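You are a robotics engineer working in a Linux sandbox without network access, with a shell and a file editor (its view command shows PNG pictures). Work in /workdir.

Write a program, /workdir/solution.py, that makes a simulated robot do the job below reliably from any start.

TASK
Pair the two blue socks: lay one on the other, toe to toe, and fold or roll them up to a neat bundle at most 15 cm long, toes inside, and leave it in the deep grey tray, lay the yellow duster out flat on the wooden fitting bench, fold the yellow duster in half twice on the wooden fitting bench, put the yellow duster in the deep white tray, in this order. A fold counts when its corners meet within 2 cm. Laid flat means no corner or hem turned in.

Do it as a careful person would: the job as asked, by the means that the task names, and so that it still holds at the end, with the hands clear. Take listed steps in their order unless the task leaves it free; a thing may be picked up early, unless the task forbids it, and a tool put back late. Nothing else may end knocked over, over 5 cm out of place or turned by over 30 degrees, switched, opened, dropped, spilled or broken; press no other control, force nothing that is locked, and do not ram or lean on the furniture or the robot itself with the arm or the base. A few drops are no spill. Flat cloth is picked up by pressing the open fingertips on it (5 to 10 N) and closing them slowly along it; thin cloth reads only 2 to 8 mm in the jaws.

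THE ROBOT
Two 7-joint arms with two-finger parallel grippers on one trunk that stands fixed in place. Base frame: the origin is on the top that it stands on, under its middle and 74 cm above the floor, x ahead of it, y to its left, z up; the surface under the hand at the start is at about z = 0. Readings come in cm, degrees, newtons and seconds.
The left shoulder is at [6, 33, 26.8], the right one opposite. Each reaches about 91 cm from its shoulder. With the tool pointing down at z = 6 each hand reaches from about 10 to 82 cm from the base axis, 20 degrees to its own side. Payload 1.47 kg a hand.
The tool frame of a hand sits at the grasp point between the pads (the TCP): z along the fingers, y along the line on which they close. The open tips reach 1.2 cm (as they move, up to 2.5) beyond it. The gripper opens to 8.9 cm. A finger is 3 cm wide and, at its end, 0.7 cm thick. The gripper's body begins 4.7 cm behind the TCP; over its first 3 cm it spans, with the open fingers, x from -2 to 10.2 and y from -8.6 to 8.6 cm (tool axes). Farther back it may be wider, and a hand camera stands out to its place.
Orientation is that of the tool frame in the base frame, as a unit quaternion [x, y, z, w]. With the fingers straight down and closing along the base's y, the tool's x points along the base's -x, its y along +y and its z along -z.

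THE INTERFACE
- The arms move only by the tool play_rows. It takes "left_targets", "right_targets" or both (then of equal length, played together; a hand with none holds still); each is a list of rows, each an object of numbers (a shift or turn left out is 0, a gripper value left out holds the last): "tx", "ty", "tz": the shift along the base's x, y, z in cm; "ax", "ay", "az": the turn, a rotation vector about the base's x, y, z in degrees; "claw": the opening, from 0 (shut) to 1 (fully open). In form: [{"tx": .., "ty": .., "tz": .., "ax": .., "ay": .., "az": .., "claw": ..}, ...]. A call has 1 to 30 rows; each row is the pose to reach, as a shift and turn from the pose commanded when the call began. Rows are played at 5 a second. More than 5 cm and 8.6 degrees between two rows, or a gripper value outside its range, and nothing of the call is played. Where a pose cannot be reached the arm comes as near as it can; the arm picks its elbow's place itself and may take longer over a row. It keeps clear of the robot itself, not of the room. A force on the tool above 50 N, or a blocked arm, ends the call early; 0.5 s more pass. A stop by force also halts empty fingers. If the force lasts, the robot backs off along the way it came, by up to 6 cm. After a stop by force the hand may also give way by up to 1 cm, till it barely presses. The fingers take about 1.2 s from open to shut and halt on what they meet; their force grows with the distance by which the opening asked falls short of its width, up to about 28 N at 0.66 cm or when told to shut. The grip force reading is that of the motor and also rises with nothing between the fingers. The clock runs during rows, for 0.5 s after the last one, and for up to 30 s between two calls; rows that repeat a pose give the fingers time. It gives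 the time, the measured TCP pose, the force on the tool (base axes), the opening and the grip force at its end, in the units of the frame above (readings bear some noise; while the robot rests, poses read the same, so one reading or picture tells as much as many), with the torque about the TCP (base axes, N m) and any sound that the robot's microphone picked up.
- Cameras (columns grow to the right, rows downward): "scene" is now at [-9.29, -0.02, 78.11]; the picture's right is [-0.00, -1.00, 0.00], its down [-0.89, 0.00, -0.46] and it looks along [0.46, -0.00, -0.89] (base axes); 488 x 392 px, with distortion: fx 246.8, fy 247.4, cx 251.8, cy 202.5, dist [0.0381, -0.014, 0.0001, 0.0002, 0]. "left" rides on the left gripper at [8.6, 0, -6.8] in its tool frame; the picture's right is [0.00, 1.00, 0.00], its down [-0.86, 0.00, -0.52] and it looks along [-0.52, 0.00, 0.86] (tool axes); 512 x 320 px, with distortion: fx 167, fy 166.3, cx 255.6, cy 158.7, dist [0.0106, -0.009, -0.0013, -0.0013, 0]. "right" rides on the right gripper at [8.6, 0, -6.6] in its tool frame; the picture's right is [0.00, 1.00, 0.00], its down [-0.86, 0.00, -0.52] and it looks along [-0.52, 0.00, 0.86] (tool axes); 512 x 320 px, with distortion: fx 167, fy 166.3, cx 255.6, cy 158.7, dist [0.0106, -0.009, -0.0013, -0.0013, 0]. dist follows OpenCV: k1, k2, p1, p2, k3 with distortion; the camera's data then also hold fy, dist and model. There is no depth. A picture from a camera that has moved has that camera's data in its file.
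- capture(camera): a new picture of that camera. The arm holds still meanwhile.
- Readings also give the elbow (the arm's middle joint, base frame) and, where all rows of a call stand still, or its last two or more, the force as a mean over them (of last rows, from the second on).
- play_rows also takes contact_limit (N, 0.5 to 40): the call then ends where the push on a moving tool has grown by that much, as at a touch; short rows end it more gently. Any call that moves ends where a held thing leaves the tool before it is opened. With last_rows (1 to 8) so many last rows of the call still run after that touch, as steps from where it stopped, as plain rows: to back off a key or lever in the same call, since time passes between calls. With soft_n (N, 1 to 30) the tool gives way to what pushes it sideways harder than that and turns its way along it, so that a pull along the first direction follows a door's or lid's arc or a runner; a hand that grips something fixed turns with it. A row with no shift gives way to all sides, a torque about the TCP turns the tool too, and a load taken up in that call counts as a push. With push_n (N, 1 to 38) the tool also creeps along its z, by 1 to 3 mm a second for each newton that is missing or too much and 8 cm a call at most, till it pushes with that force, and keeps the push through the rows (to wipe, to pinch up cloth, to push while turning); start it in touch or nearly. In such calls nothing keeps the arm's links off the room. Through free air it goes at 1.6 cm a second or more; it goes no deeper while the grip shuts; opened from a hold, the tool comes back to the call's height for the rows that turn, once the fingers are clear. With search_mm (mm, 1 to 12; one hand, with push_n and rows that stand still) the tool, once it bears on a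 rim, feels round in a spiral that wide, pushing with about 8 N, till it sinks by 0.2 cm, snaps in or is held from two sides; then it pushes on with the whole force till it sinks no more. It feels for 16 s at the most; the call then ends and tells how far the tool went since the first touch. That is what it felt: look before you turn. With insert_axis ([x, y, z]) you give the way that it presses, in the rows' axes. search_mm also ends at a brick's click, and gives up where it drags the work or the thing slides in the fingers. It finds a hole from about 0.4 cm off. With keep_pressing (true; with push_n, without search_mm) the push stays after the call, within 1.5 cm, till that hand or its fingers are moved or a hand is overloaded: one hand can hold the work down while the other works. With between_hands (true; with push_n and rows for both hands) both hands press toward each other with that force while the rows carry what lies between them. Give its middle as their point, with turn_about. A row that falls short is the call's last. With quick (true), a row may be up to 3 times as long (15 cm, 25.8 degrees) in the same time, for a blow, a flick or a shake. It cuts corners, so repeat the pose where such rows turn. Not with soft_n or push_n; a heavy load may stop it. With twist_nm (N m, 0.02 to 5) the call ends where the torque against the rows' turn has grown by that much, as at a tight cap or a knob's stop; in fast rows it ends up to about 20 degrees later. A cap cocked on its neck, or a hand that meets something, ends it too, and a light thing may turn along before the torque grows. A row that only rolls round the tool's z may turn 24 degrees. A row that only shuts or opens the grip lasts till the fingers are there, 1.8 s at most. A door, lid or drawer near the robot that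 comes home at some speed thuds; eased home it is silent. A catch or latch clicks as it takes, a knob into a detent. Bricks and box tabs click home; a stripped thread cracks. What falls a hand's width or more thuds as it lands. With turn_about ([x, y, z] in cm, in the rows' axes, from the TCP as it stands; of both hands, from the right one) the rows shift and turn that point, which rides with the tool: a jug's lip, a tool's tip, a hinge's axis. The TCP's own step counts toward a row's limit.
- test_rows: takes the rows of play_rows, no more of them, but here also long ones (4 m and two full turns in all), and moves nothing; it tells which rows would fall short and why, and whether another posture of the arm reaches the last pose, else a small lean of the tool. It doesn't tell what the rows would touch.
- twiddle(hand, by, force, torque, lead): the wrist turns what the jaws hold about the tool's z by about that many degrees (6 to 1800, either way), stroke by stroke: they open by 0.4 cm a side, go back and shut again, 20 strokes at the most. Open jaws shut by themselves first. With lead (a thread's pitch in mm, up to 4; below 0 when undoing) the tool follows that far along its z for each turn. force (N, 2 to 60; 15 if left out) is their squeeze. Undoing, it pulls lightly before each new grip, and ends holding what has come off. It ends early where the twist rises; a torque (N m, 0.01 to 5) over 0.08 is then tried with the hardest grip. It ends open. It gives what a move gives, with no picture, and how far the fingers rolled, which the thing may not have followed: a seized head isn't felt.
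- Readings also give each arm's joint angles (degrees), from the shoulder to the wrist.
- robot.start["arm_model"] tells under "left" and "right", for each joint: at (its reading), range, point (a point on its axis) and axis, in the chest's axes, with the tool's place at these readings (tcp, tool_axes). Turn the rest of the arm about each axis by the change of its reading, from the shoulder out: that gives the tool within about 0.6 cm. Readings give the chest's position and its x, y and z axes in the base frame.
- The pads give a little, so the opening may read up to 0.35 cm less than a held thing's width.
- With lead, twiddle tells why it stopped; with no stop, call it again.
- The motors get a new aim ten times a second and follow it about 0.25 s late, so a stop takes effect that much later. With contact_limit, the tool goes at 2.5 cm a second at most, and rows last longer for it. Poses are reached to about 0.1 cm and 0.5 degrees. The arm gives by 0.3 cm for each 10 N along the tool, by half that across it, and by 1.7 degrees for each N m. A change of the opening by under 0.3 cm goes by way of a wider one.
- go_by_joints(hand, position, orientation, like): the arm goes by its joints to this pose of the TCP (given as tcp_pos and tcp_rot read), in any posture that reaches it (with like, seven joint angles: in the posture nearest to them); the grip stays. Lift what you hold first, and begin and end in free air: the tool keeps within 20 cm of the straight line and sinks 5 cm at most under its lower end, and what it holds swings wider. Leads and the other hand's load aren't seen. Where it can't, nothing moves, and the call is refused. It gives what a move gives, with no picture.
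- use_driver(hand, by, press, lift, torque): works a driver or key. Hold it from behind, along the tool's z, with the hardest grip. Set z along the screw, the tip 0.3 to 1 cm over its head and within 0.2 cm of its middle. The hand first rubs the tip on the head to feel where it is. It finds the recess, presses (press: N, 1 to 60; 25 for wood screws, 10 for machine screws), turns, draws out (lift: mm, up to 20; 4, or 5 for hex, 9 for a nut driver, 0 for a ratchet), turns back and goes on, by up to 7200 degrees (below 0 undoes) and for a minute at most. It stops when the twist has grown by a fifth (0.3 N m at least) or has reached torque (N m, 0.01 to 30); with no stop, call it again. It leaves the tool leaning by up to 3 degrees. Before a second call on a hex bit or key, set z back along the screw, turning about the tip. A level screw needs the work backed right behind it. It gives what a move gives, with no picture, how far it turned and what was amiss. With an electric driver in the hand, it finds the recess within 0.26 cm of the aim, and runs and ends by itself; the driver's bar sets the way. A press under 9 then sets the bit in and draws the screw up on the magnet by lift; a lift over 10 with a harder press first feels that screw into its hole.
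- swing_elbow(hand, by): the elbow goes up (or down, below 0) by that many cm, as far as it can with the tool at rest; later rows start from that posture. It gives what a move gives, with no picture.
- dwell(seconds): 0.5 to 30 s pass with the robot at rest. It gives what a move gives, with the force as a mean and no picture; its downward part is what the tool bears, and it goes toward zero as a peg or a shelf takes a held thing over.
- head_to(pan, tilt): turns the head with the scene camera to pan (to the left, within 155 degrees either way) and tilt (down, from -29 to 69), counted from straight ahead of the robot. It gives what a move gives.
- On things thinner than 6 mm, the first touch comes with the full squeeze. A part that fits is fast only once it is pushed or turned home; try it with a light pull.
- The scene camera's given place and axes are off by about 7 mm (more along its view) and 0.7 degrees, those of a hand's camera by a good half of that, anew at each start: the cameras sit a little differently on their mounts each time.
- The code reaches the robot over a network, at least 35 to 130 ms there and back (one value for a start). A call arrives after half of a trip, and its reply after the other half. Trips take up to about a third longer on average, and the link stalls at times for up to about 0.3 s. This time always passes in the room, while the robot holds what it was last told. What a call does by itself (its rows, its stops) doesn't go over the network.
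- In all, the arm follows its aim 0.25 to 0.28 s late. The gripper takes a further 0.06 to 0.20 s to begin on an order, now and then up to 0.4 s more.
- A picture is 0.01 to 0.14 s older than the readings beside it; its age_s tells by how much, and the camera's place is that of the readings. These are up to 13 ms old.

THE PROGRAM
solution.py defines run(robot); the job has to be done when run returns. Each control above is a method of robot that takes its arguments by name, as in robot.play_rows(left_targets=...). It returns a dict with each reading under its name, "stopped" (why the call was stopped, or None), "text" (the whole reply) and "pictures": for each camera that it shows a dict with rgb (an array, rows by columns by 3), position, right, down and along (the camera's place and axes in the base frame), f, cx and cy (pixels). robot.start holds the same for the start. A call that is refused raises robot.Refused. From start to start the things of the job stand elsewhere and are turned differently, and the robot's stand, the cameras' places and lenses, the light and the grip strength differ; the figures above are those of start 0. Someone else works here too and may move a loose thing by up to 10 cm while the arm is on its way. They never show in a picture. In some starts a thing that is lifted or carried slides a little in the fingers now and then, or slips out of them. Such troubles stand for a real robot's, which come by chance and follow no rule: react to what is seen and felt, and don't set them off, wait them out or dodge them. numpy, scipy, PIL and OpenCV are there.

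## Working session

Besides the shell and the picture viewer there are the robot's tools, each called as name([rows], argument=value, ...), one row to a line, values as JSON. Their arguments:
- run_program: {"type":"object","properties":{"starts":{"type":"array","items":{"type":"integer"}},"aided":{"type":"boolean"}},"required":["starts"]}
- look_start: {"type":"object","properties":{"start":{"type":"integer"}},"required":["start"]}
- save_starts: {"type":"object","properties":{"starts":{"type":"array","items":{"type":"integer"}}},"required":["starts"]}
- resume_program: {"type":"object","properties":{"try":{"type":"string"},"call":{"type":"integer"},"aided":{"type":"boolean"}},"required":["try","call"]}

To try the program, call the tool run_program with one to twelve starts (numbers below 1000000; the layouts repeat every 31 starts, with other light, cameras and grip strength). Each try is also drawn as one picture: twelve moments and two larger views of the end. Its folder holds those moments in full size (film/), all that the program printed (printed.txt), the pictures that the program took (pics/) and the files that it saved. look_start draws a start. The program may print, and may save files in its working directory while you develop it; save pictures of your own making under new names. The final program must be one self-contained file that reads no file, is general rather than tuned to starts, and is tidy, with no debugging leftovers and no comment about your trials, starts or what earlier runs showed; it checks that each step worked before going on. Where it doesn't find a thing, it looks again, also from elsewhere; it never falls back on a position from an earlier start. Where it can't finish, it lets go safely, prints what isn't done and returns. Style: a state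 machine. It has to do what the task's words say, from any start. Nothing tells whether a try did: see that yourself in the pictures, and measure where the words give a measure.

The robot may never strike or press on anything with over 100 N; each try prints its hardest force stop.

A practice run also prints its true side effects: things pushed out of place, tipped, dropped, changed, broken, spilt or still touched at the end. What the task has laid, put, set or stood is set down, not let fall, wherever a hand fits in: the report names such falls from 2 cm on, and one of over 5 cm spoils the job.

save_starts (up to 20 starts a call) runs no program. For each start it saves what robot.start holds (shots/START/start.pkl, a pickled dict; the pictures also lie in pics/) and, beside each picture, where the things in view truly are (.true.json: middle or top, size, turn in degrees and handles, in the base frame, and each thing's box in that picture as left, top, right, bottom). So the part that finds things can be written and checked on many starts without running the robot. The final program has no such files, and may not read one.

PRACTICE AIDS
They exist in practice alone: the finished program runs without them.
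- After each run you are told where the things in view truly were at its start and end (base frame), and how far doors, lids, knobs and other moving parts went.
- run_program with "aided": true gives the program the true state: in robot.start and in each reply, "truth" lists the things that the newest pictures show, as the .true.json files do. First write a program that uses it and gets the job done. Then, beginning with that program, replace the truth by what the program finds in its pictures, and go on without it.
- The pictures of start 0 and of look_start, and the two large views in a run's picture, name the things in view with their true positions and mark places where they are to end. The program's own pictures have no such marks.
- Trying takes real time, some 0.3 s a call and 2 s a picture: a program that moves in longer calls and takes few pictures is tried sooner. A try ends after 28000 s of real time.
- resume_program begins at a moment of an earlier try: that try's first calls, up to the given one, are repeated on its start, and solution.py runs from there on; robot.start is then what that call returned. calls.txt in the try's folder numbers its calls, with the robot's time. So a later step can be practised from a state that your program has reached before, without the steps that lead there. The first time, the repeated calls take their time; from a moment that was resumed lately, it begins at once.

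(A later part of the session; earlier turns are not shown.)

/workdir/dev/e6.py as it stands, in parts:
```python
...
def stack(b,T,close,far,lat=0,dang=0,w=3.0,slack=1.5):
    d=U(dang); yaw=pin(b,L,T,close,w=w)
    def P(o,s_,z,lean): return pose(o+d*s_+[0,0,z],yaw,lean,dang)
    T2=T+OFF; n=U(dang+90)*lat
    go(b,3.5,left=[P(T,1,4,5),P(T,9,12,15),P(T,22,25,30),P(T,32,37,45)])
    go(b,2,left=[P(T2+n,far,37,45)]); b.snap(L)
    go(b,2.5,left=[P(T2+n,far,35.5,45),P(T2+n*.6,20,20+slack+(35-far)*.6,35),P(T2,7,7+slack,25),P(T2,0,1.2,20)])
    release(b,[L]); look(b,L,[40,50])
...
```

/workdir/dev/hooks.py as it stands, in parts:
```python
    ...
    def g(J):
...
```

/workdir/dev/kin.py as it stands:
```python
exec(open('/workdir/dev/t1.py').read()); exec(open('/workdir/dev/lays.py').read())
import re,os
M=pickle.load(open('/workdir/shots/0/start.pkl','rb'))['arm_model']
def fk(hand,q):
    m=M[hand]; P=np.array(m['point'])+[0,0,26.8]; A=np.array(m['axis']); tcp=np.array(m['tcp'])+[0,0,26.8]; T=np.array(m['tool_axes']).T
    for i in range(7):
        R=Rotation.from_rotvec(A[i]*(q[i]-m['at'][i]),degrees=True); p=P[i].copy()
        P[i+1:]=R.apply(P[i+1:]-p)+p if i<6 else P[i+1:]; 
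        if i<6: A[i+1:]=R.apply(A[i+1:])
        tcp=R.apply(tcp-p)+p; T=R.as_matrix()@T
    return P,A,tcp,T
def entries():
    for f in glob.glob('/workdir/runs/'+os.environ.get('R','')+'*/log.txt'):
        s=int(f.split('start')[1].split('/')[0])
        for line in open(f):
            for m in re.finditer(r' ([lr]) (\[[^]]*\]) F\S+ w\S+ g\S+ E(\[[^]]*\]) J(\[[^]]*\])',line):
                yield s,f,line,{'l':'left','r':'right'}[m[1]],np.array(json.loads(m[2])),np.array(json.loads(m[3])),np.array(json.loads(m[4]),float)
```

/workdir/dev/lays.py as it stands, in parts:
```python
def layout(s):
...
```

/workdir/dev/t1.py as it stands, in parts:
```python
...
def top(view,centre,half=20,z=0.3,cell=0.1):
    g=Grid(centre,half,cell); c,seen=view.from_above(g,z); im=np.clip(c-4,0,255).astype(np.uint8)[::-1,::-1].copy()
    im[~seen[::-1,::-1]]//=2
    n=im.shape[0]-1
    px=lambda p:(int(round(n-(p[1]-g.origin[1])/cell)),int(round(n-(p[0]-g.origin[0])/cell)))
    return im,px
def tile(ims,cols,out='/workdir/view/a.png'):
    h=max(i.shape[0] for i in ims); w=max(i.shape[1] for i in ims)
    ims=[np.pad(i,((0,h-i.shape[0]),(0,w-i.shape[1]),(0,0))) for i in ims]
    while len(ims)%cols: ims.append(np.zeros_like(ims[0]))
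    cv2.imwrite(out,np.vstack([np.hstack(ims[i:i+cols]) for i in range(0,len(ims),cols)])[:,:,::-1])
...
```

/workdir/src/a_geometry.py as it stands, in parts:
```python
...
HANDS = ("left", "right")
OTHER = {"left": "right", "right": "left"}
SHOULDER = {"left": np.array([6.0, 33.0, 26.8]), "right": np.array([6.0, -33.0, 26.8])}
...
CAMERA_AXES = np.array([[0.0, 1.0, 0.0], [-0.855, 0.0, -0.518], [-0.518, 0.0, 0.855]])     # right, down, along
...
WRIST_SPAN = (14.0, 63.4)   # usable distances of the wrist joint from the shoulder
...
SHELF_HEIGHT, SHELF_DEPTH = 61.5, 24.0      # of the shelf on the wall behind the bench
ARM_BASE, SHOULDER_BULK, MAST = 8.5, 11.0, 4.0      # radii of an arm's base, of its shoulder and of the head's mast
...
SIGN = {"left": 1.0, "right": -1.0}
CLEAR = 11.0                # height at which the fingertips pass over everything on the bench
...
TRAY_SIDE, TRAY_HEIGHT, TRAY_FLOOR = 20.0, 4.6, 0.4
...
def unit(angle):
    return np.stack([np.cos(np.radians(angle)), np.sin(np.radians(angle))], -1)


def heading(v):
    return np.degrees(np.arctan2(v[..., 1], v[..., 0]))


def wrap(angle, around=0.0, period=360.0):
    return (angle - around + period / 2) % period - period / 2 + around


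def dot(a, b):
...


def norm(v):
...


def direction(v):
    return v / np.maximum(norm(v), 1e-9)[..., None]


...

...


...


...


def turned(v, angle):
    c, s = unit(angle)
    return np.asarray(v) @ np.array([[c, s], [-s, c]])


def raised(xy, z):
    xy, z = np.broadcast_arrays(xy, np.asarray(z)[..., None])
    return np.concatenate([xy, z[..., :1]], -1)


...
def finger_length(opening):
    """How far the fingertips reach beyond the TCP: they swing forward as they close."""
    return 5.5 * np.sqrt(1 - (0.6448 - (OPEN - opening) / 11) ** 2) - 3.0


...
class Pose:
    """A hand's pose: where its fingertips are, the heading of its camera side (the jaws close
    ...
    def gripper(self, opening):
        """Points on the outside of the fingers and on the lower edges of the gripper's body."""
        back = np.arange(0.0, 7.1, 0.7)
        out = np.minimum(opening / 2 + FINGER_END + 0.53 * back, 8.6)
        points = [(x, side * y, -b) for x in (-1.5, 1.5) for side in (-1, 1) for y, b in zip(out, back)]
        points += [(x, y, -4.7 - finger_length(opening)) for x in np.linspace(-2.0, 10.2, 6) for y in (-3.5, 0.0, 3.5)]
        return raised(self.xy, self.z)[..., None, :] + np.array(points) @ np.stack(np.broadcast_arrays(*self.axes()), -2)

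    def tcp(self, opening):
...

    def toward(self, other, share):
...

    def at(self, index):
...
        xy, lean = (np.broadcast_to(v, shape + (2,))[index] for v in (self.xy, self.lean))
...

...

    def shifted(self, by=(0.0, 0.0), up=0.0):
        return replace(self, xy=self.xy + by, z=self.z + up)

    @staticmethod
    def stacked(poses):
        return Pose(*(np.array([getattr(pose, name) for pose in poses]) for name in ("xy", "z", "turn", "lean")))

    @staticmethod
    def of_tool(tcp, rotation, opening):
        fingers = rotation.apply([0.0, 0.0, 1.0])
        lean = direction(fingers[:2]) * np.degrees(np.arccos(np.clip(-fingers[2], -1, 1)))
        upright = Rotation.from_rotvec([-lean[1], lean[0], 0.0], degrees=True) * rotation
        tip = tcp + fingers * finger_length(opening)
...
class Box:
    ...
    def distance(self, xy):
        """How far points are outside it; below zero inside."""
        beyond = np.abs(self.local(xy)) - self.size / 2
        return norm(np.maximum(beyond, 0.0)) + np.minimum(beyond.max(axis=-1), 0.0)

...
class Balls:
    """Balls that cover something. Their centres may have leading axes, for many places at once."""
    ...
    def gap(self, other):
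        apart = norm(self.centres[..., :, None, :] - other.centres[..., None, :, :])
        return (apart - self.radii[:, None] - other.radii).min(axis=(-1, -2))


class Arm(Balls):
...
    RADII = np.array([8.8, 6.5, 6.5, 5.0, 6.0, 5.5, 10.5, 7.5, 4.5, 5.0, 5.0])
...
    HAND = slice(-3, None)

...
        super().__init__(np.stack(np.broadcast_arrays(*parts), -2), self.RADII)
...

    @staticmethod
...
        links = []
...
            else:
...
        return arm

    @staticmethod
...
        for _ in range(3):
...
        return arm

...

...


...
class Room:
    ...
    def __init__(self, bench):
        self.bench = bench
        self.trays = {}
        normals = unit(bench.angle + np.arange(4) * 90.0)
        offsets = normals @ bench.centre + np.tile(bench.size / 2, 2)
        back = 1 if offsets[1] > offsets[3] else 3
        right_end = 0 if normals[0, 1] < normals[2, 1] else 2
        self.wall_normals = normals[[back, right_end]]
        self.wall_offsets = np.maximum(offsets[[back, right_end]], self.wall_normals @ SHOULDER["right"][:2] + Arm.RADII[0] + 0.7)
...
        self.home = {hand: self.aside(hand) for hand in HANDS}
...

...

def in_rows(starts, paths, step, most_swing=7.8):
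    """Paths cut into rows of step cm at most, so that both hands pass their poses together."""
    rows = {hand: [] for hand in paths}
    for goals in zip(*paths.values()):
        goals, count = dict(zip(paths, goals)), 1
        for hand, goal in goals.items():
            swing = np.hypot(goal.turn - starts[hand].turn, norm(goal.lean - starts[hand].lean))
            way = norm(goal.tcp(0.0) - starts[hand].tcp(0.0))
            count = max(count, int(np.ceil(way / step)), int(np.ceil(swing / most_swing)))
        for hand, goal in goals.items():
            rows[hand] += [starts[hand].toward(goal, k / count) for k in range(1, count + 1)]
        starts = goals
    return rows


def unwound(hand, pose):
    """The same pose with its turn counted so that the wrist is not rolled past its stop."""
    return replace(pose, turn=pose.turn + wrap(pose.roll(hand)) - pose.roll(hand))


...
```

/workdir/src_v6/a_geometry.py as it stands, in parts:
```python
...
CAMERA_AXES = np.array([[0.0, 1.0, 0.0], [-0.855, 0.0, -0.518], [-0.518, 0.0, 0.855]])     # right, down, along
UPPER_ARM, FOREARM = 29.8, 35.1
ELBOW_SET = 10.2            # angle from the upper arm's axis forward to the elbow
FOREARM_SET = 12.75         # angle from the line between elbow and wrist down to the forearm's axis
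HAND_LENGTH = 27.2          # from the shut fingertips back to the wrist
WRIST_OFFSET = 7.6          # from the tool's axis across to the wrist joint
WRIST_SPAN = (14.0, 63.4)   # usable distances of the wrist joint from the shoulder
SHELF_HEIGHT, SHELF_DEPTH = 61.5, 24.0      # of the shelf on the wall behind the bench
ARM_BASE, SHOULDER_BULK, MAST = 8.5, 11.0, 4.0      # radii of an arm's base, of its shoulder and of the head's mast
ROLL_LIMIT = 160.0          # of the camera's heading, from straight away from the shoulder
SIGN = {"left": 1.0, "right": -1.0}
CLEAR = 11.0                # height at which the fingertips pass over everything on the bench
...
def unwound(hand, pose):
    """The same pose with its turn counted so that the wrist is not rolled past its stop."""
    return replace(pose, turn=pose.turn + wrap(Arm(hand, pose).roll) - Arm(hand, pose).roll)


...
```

```bash
cd /workdir; python - <<'E'
import re
s=open('src/a_geometry.py').read()
s=s.replace('''UPPER_ARM, FOREARM = 29.8, 35.1
ELBOW_SET = 10.2            # angle from the upper arm's axis forward to the elbow
FOREARM_SET = 12.75         # angle from the line between elbow and wrist down to the forearm's axis
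HAND_LENGTH = 27.2          # from the shut fingertips back to the wrist
WRIST_OFFSET = 7.6          # from the tool's axis across to the wrist joint
WRIST_SPAN = (14.0, 63.4)   # usable distances of the wrist joint from the shoulder
''','''UPPER_ARM, FOREARM = np.array([29.3, 5.25]), np.array([34.25, -7.75])       # along each one's axis and across it
HAND_LENGTH = 27.2          # from the shut fingertips back to the flange
WRIST_OFFSET = 7.6          # from the flange across to the wrist joint
WRIST_SPAN = (14.0, 63.4)   # usable distances of the wrist joint from the shoulder
JOINT_RANGE = np.array([[-172, -113, -172, 0, -172, -92, -172], [172, 115, 172, 178, 172, 175, 172]])
''')
s=s.replace('''ROLL_LIMIT = 160.0          # of the camera's heading, from straight away from the shoulder
''','''ROLL_LIMIT = 162.0          # of the last joint, in plans
UP = np.array([0.0, 0.0, 1.0])
''')
s=s.replace('''def norm(v):
    return np.linalg.norm(v, axis=-1)
''','''def dot(a, b):
    return np.einsum("...i,...i", a, b)


def norm(v):
    return np.sqrt(dot(v, v))
''').replace('''def dot(a, b):
    return (a * b).sum(axis=-1)


''','')
s=s.replace('''def turned(v, angle):''','''def normal(a, b):
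    """The cross product in space."""
    return a[..., [1, 2, 0]] * b[..., [2, 0, 1]] - a[..., [2, 0, 1]] * b[..., [1, 2, 0]]


def mixed(a, b, angle):
    """The direction that lies at an angle from a toward b."""
    angle = np.radians(angle)[..., None]
    return a * np.cos(angle) + b * np.sin(angle)


def angle_about(axis, a, b):
    return np.degrees(np.arctan2(dot(normal(a, b), axis), dot(a, b) - dot(a, axis) * dot(b, axis)))


def turned(v, angle):''')
a=s.index('    @staticmethod\n    def of_joints'); b=s.index('    @staticmethod\n    def of_tool')
s=s[:a]+s[b:]
s=s.replace('''    def at(self, index):
        """One pose out of a pose whose fields are arrays."""
        shape = np.broadcast_shapes(self.xy.shape[:-1], np.shape(self.z), np.shape(self.turn))
        xy, lean = (np.broadcast_to(v, shape + (2,))[index] for v in (self.xy, self.lean))
        return Pose(xy, *(float(np.broadcast_to(v, shape)[index]) for v in (self.z, self.turn)), lean)
''','''    def at(self, index):
        """One pose or several out of a pose whose fields are arrays."""
        shape = np.broadcast_shapes(self.xy.shape[:-1], np.shape(self.z), np.shape(self.turn), self.lean.shape[:-1])
        xy, lean = (np.broadcast_to(v, shape + (2,))[index] for v in (self.xy, self.lean))
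        return Pose(xy, *(np.broadcast_to(v, shape)[index] for v in (self.z, self.turn)), lean)

    def roll(self, hand):
        """Roughly how far the hand is turned from having its camera side away from the shoulder."""
        return self.turn - heading(self.xy - SHOULDER[hand][:2])
''')
a=s.index('class Arm(Balls)'); b=s.index('def in_rows')
s=s[:a]+'''class Arm(Balls):
    """An arm in one posture or many. It is given by the directions of its upper arm, of the elbow's
    hinge, of its forearm and from the wrist joint to the flange, and by the tool's axes."""
    RADII = np.array([8.8, 6.5, 6.5, 5.0, 6.0, 5.5, 10.5, 7.5, 4.5, 5.0, 5.0])
    RIDGE_RADII = np.array([4.5, 4.25, 4.0, 4.0, 4.5, 5.3, 5.0])
    HAND = slice(-3, None)

    def __init__(self, hand, upper, hinge, fore, offset, tool):
        self.hand, self.upper, self.hinge, self.fore, self.offset, self.tool = hand, upper, hinge, fore, offset, tool
        camera, across, fingers = tool
        elbow = self.elbow = SHOULDER[hand] + UPPER_ARM[0] * upper + UPPER_ARM[1] * normal(hinge, upper)
        wrist = self.wrist = elbow + FOREARM[0] * fore + FOREARM[1] * normal(hinge, fore)
        flange = self.flange = wrist + WRIST_OFFSET * offset
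        self.tip = flange + HAND_LENGTH * fingers
        body, hub, tube = self.tip - 9.5 * fingers, elbow - 9.0 * hinge, wrist - 24.3 * fore
        parts = [SHOULDER[hand] + 15.5 * upper, elbow - 7.0 * hinge, elbow + 1.5 * hinge, *(wrist - back * fore for back in (28.0, 21.0, 11.0)),
                 wrist, flange, body + 8.6 * camera, body + 3.0 * across, body - 3.0 * across]
        ridge = [*(hub + (tube - hub) * share for share in (0.4, 0.7, 1.0)), wrist - 16.0 * fore, wrist - 8.0 * fore, wrist, flange]
        super().__init__(np.stack(np.broadcast_arrays(*parts), -2), self.RADII)
        self.ridge = Balls(np.stack(np.broadcast_arrays(*ridge), -2), self.RIDGE_RADII)     # a closer fit of its highest parts
        self.limits = np.inf        # how far it is from the ends of its reach

    @staticmethod
    def at_joints(hand, joints):
        x, y, z = np.eye(3)
        links = []
        for number, angle in enumerate(np.moveaxis(joints, -1, 0)):
            if number % 2:
                z, x = mixed(z, x, angle), mixed(x, z, -angle)
            else:
                x, y = mixed(x, y, -SIGN[hand] * angle), mixed(y, x, SIGN[hand] * angle)
            links.append((x, y, z))
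        arm = Arm(hand, links[2][2], links[3][1], links[3][2], -links[5][0], (-x, -y, z))
        arm.joint_axes = [y if number % 2 else -SIGN[hand] * z for number, (_, y, z) in enumerate(links)]
        return arm

    @staticmethod
    def at_pose(hand, pose, swivel):
        """The arm whose elbow is swung from straight up to the left by an angle."""
        tool = pose.axes()
        flange = raised(pose.xy, pose.z) - HAND_LENGTH * tool[2] - SHOULDER[hand]
        knuckle = normal(UP, flange)
        for _ in range(3):
            offset = direction(normal(tool[2], knuckle))
            wrist = flange - WRIST_OFFSET * offset
            span, line = norm(wrist), direction(wrist)
            left = direction(normal(UP, line))
            hinge = mixed(left, normal(left, line), swivel)
            rise, fall = (np.degrees(np.arccos(np.clip((a ** 2 + span ** 2 - b ** 2) / (2 * a * span), -1, 1)))
                          for a, b in permutations([norm(UPPER_ARM), norm(FOREARM)]))
            upper, fore = (mixed(line, normal(line, hinge), angle) for angle in (heading(UPPER_ARM) + rise, heading(FOREARM) - fall))
            knuckle = normal(fore, tool[2])
            knuckle = knuckle * dot(knuckle, hinge)[..., None] + 0.02 * hinge
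        arm = Arm(hand, upper, hinge, fore, offset, tool)
        roll = wrap(angle_about(tool[2], tool[0], offset), pose.roll(hand))
        arm.limits = np.min(np.broadcast_arrays(span - WRIST_SPAN[0], WRIST_SPAN[1] - span, (ROLL_LIMIT - np.abs(roll)) / 3,
                                                dot(wrist[..., :2], direction(flange[..., :2])) - 3.0), axis=0)
        return arm

    def swivel(self):
        line = direction(self.wrist - SHOULDER[self.hand])
        return angle_about(line, self.hinge, normal(UP, line))

    def joints(self):
        """The two sets of joint angles for it, with the shoulder bent forward and backward."""
        sign, (camera, _, fingers) = -SIGN[self.hand], self.tool
        knuckle, sets = normal(self.offset, fingers), []
        for way in (1, -1):
            pivot = direction(normal(UP, self.upper)) * way
            turns = ((sign * UP, np.array([0.0, 1.0, 0.0]), pivot), (pivot, UP, self.upper), (sign * self.upper, pivot, self.hinge),
                     (self.hinge, self.upper, self.fore), (sign * self.fore, self.hinge, knuckle), (knuckle, self.fore, fingers),
                     (sign * fingers, self.offset, camera))
            sets.append(np.stack([angle_about(*turn) for turn in turns], -1))
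        return np.array(sets)


def follow(hand, joints, poses, opening):
    """The joint angles at which an arm passes poses when it moves its joints as little as it can."""
    passed = []
    for pose in poses:
        tcp, rotation = pose.tcp(opening), pose.rotation()
        for _ in range(2):
            arm = Arm.at_joints(hand, joints)
            now, axes = arm.tip - finger_length(0.0) * arm.tool[2], np.array(arm.joint_axes)
            levers = now - np.array([SHOULDER[hand]] * 3 + [arm.elbow, arm.wrist, arm.wrist, arm.flange])
            jacobian = np.hstack([normal(axes, levers) / 100, axes])
            error = np.r_[(tcp - now) / 100, (rotation * Rotation.from_matrix(arm.tool)).as_rotvec()]
            step = jacobian @ np.linalg.solve(jacobian.T @ jacobian + 1e-4 * np.eye(6), error)
            joints = np.clip(joints + np.degrees(step), JOINT_RANGE[0] - 3, JOINT_RANGE[1] + 3)
        passed.append(joints)
    return np.array(passed)


class Room:
    """The bench, the walls that may stand along it, the trays on it, and how the arms best keep clear of these."""

    def __init__(self, bench):
        self.bench = bench
        self.trays = {}
        normals = unit(bench.angle + np.arange(4) * 90.0)
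        offsets = normals @ bench.centre + np.tile(bench.size / 2, 2)
        back = 1 if offsets[1] > offsets[3] else 3
        right_end = 0 if normals[0, 1] < normals[2, 1] else 2
        self.wall_normals = normals[[back, right_end]]
        self.wall_offsets = np.maximum(offsets[[back, right_end]], self.wall_normals @ SHOULDER["right"][:2] + Arm.RADII[0] + 0.7)
        self.swivel = {hand: self.best_swivel(hand) for hand in HANDS}
        self.home = {hand: self.aside(hand) for hand in HANDS}

    def best_swivel(self, hand):
        """The elbow's swivel with which an arm gets to most of the bench, straight up if that will do."""
        xy = (self.bench.centre + turned(np.mgrid[-1:1:27j, -1:1:16j].reshape(2, -1).T * self.bench.size / 2, self.bench.angle))[:, None]
        poses, swivels = Pose(xy, np.array([1.0, 20.0]), heading(xy - SHOULDER[hand][:2])), np.array([0.0, 25.0, -25.0])
        reached = [np.sum(self.clearance(Arm.at_pose(hand, poses, swivel)) > 0.5) for swivel in swivels]
        return swivels[np.argmax(reached * np.where(swivels == 0, 1.1, 1.0))]

    def arm(self, hand, pose):
        return Arm.at_pose(hand, pose, self.swivel[hand])

    def aside(self, hand, box=None, other=None):
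        """Where an idle hand waits: far to its own side, and clear of a box at which the other arm looks."""
        bearing, reach = (v.ravel() for v in np.meshgrid(SIGN[hand] * np.arange(-45.0, 61.0, 5.0), np.arange(29.0, 62.0, 2.0)))
        poses = Pose(SHOULDER[hand][:2] + reach[:, None] * unit(bearing), CLEAR, bearing)
        arm = self.arm(hand, poses)
        score = SIGN[hand] * poses.xy[:, 1] - reach + 30 * np.minimum(self.clearance(arm), 1.0)
        if box:
            score += 8 * np.minimum(box.distance(poses.xy), 10.0) + 30 * np.minimum(arm.gap(other), 3.0)
        return poses.at(score.argmax())

    def off_obstacles(self, xy):
        """How far points of the bench top are from the trays and the robot's own feet."""
        feet = [norm(xy - foot[:2]) - 7.5 for foot in (*SHOULDER.values(), np.zeros(2))]
        return np.min(feet + [tray.distance(xy) for tray in self.trays.values()], axis=0)

    def free(self, xy):
        """How far points are inside the clear part of the bench top."""
        return np.minimum(-self.bench.distance(xy), self.off_obstacles(xy))

    def off_walls(self, arm):
        """How far an arm is from the walls and the shelf. The narrow room under the shelf counts double."""
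        gaps = self.wall_offsets - arm.centres[..., :2] @ self.wall_normals.T - arm.radii[:, None]
        before = self.wall_offsets[0] - SHELF_DEPTH - arm.ridge.centres[..., :2] @ self.wall_normals[0]
        under = SHELF_HEIGHT - arm.ridge.centres[..., 2]
        off_shelf = np.hypot(np.maximum(before, 0.0), np.maximum(under, 0.0)) + np.minimum(np.maximum(before, under), 0.0) - arm.ridge.radii
        return np.minimum(gaps.min(axis=(-1, -2)), 2 * off_shelf.min(axis=-1))

    def off_rims(self, pose, opening):
        """How far the gripper is from the walls of the trays, be it inside or outside them."""
        points = pose.gripper(opening)
        over = np.maximum(points[..., 2] - TRAY_HEIGHT, 0.0)
        return np.min([np.hypot(tray.distance(points[..., :2]), over).min(axis=-1) for tray in self.trays.values()], axis=0) - 0.5

    def clearance(self, arm):
        """The room, in cm, that an arm has left to its own limits, the robot and the walls."""
        xy = arm.centres[..., :2]
        off_bases = [(norm(xy - base[:2]) - ARM_BASE - arm.radii)[..., Arm.HAND].min(axis=-1) for base in SHOULDER.values()]
        off_shoulder = arm.gap(Balls([SHOULDER[OTHER[arm.hand]]], [SHOULDER_BULK]))
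        return np.minimum(arm.limits, np.min([self.off_walls(arm), (norm(xy) - MAST - arm.radii).min(axis=-1), off_shoulder, *off_bases], axis=0))

    def margin(self, hand, pose, alone=False):
        """An arm's clearance at poses, and when it works alone also that to the other arm at home."""
        arm = self.arm(hand, pose)
        return np.minimum(self.clearance(arm), arm.gap(self.idle[OTHER[hand]])) if alone else self.clearance(arm)

    def leaning(self, hand, pose, alone=False):
        """The least extra lean, away from the shoulder or toward it, that brings poses within
        reach, and the margin that they have with it."""
        margin = np.array(self.margin(hand, pose))
        lean, short = np.array(pose.at(...).lean), margin < 0
        if short.any():
            tight, extras = pose.at(short), np.r_[0.0, np.outer((5, 10, 15, 20, 26, 32, 38, 45), (1, -1)).ravel()][:, None]
            leans = tight.lean + extras[..., None] * direction(tight.xy - SHOULDER[hand][:2])
            margins = self.margin(hand, replace(tight, lean=leans))
            pick = np.argmax(np.minimum(margins, 0.0) + (margins >= 0) - np.abs(extras) / 50 - 99 * (norm(leans) > 55), axis=0), range(short.sum())
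            lean[short], margin[short] = leans[pick], margins[pick]
        return lean, self.margin(hand, replace(pose, lean=lean), alone) if alone else margin

    def within_reach(self, hand, pose):
        return replace(pose, lean=self.leaning(hand, pose)[0])

    def eased(self, hand, rows):
        """Rows of poses with a smoothly changing extra lean where they would be out of reach."""
        poses = Pose.stacked(rows)
        if self.margin(hand, poses).min() >= 0:
            return rows
        extras = np.arange(-60.0, 61.0, 5.0)
        leans = poses.lean[:, None] + extras[:, None] * direction(poses.xy - SHOULDER[hand][:2])[:, None]
        margins = self.margin(hand, Pose(poses.xy[:, None], poses.z[:, None], poses.turn[:, None], leans))
        costs = 10 * np.maximum(0.3 - margins, 0.0) + np.abs(extras) / 100 + np.maximum(norm(leans) - 55.0, 0.0)
        change = np.abs(extras[:, None] - extras)
        change = np.where(change <= 10, change ** 2 / 500, np.inf)
        total, origins = np.where(extras == 0, 0.0, np.inf), []
        for cost in costs:
            origins.append((total + change).argmin(axis=1))
            total = (total + change).min(axis=1) + cost
        picks = [(total + np.abs(extras) / 10).argmin()]
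        for origin in origins[:0:-1]:
            picks.append(origin[picks[-1]])
        return [replace(row, lean=lean[pick]) for row, lean, pick in zip(rows, leans, picks[::-1])]

    def rows(self, starts, paths, step):
        """The rows that take the hands along paths, leaning where they have to."""
        leant = {hand: self.within_reach(hand, Pose.stacked(path)) for hand, path in paths.items()}
        rows = in_rows(starts, {hand: map(leant[hand].at, range(len(path))) for hand, path in paths.items()}, step)
        return in_rows(starts, {hand: self.eased(hand, rows[hand]) for hand in rows}, 4.8, 8.3)

    def ease_of(self, starts, paths):
        """How well one hand or both can follow paths: zero at best, and far below where they cannot."""
        rows = {hand: Pose.stacked(rows) for hand, rows in self.rows(starts, paths, 4.0).items()}
        scores = [4 * min(self.margin(hand, poses, alone=len(rows) == 1).min(), 0.0) - norm(poses.lean).max() / 30 for hand, poses in rows.items()]
        if len(rows) == 2:
            scores.append(self.apart(rows).min() - 2.0)
        return min(scores)

    def apart(self, poses):
        """The gap between the two arms at their poses."""
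        return self.arm("left", poses["left"]).gap(self.arm("right", poses["right"]))


'''+s[b:]
s=s.replace('''        self.home = {hand: self.aside(hand) for hand in HANDS}
''','''        self.home = {hand: self.aside(hand) for hand in HANDS}
        self.idle = {hand: self.arm(hand, self.home[hand]) for hand in HANDS}
''')
s=s.replace("pose.turn + wrap(Arm(hand, pose).roll) - Arm(hand, pose).roll","pose.turn + wrap(pose.roll(hand)) - pose.roll(hand)")
s=s.replace('''    def tcp(self, opening):
        return np.r_[self.xy, self.z] - self.rotation().apply([0.0, 0.0, finger_length(opening)])
''','''    def tcp(self, opening):
        return raised(self.xy, self.z) - finger_length(opening) * self.axes()[2]
''')
open('src/a_geometry.py','w').write(s)
E
cat > dev/t_kin.py <<'E'
exec(open('/workdir/dev/kin.py').read())
import time
rng=np.random.default_rng(0)
for h in HANDS:
    for _ in range(3):
        q=rng.uniform(-100,100,7); P,A,t,T=fk(h,q); a=Arm.at_joints(h,q)
        print(norm(a.tip-finger_length(0)*a.tool[2]-t).round(2),np.abs(np.array(a.tool).T-T).max().round(3),np.abs(np.array(a.joint_axes)-A).max().round(3),np.abs(wrap(a.joints()-q)).max(-1).min().round(2))
    n=3000; b=rng.uniform(-60,90,n); r=rng.uniform(25,75,n)
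    P=Pose(SHOULDER[h][:2]+unit(b)*r[:,None],rng.uniform(0,30,n),b+rng.uniform(-140,140,n),unit(rng.uniform(0,360,n))*rng.uniform(0,30,n)[:,None])
    for w in(0.,25.):
        t=time.time(); a=Arm.at_pose(h,P,w); t=time.time()-t; J=a.joints(); ok=a.limits>0
        f=Arm.at_joints(h,J[0]); e=norm(f.tip-raised(P.xy,P.z))[ok]
        print(h,w,'us %.1f'%(t/n*1e6),ok.mean(),np.percentile(e,[50,90,99,100]),np.percentile(f.swivel()[ok],[0,50,100]))
        E=[]
        for i in np.nonzero(ok)[0][:200]:
            q=follow(h,J[0,i],[P.at(i)]*2,0.)[-1]; g=Arm.at_joints(h,q); E.append((norm(g.tip-raised(P.xy,P.z)[i]),g.swivel()-w,norm(g.centres-a.centres[i]).max()))
        print('  polished',np.percentile(np.abs(E),[50,90,99],axis=0).T)
for l in range(31):
    t=time.time(); R=layout(l); print(l,R.swivel['left'],R.swivel['right'],R.home['right'].xy.round(),end=' | ')
t=time.time(); [R.margin('right',P.at(i)) for i in range(100)]; print((time.time()-t)*10,'ms')
t=time.time(); R.margin('right',P); print((time.time()-t)/n*1e6,'us')
E
python dev/t_kin.py
```

```text
0.09 0.0 0.0 0.0
0.08 0.0 0.0 0.0
0.08 0.0 0.0 0.0
left 0.0 us 1.2 0.8406666666666667 [0.07 0.75 2.81 8.07] [-0.  0.  0.]
  polished [[0.   0.6  1.01]
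 [0.06 2.13 4.01]
 [6.   6.41 6.84]]
left 25.0 us 1.3 0.833 [ 0.34  1.36  3.42 13.16] [25. 25. 25.]
  polished [[0.   0.   1.41]
 [0.26 1.75 4.32]
 [6.   6.   7.46]]
0.1 0.0 0.0 0.0
0.1 0.0 0.0 0.0
0.09 0.0 0.0 0.0
right 0.0 us 1.3 0.8493333333333334 [ 0.08  0.74  3.32 10.53] [-0. -0.  0.]
  polished [[0.   0.7  3.87]
 [0.15 3.6  6.62]
 [6.   6.52 8.37]]
right 25.0 us 1.2 0.841 [ 0.33  1.48  4.73 16.68] [25. 25. 25.]
  polished [[0.   0.   0.5 ]
 [0.35 1.86 6.02]
 [6.   6.   6.19]]
0 0.0 0.0 [ 25. -55.] | 1 0.0 0.0 [ 35. -36.] | 2 0.0 25.0 [ 35. -33.] | 3 0.0 0.0 [ 34. -25.] | 4 0.0 0.0 [ 25. -55.] | 5 0.0 0.0 [ 34. -25.] | 6 0.0 25.0 [ 35. -33.] | 7 0.0 0.0 [ 25. -55.] | 8 0.0 0.0 [ 25. -55.] | 9 0.0 0.0 [ 25. -55.] | 10 0.0 0.0 [ 34. -25.] | 11 0.0 0.0 [ 25. -55.] | 12 0.0 0.0 [ 34. -25.] | 13 0.0 25.0 [ 35. -33.] | 14 0.0 0.0 [ 35. -36.] | 15 0.0 0.0 [ 25. -55.] | 16 0.0 25.0 [ 35. -33.] | 17 0.0 25.0 [ 35. -33.] | 18 0.0 0.0 [ 25. -55.] | 19 0.0 0.0 [ 25. -55.] | 20 0.0 0.0 [ 25. -55.] | 21 0.0 0.0 [ 34. -25.] | 22 0.0 25.0 [ 35. -33.] | 23 0.0 25.0 [ 35. -33.] | 24 0.0 0.0 [ 34. -25.] | 25 0.0 0.0 [ 34. -25.] | 26 0.0 0.0 [ 25. -55.] | 27 0.0 0.0 [ 34. -25.] | 28 0.0 0.0 [ 34. -25.] | 29 0.0 25.0 [ 35. -33.] | 30 0.0 0.0 [ 33. -43.] | 0.5537772178649902 ms
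2.4368762969970703 us
```

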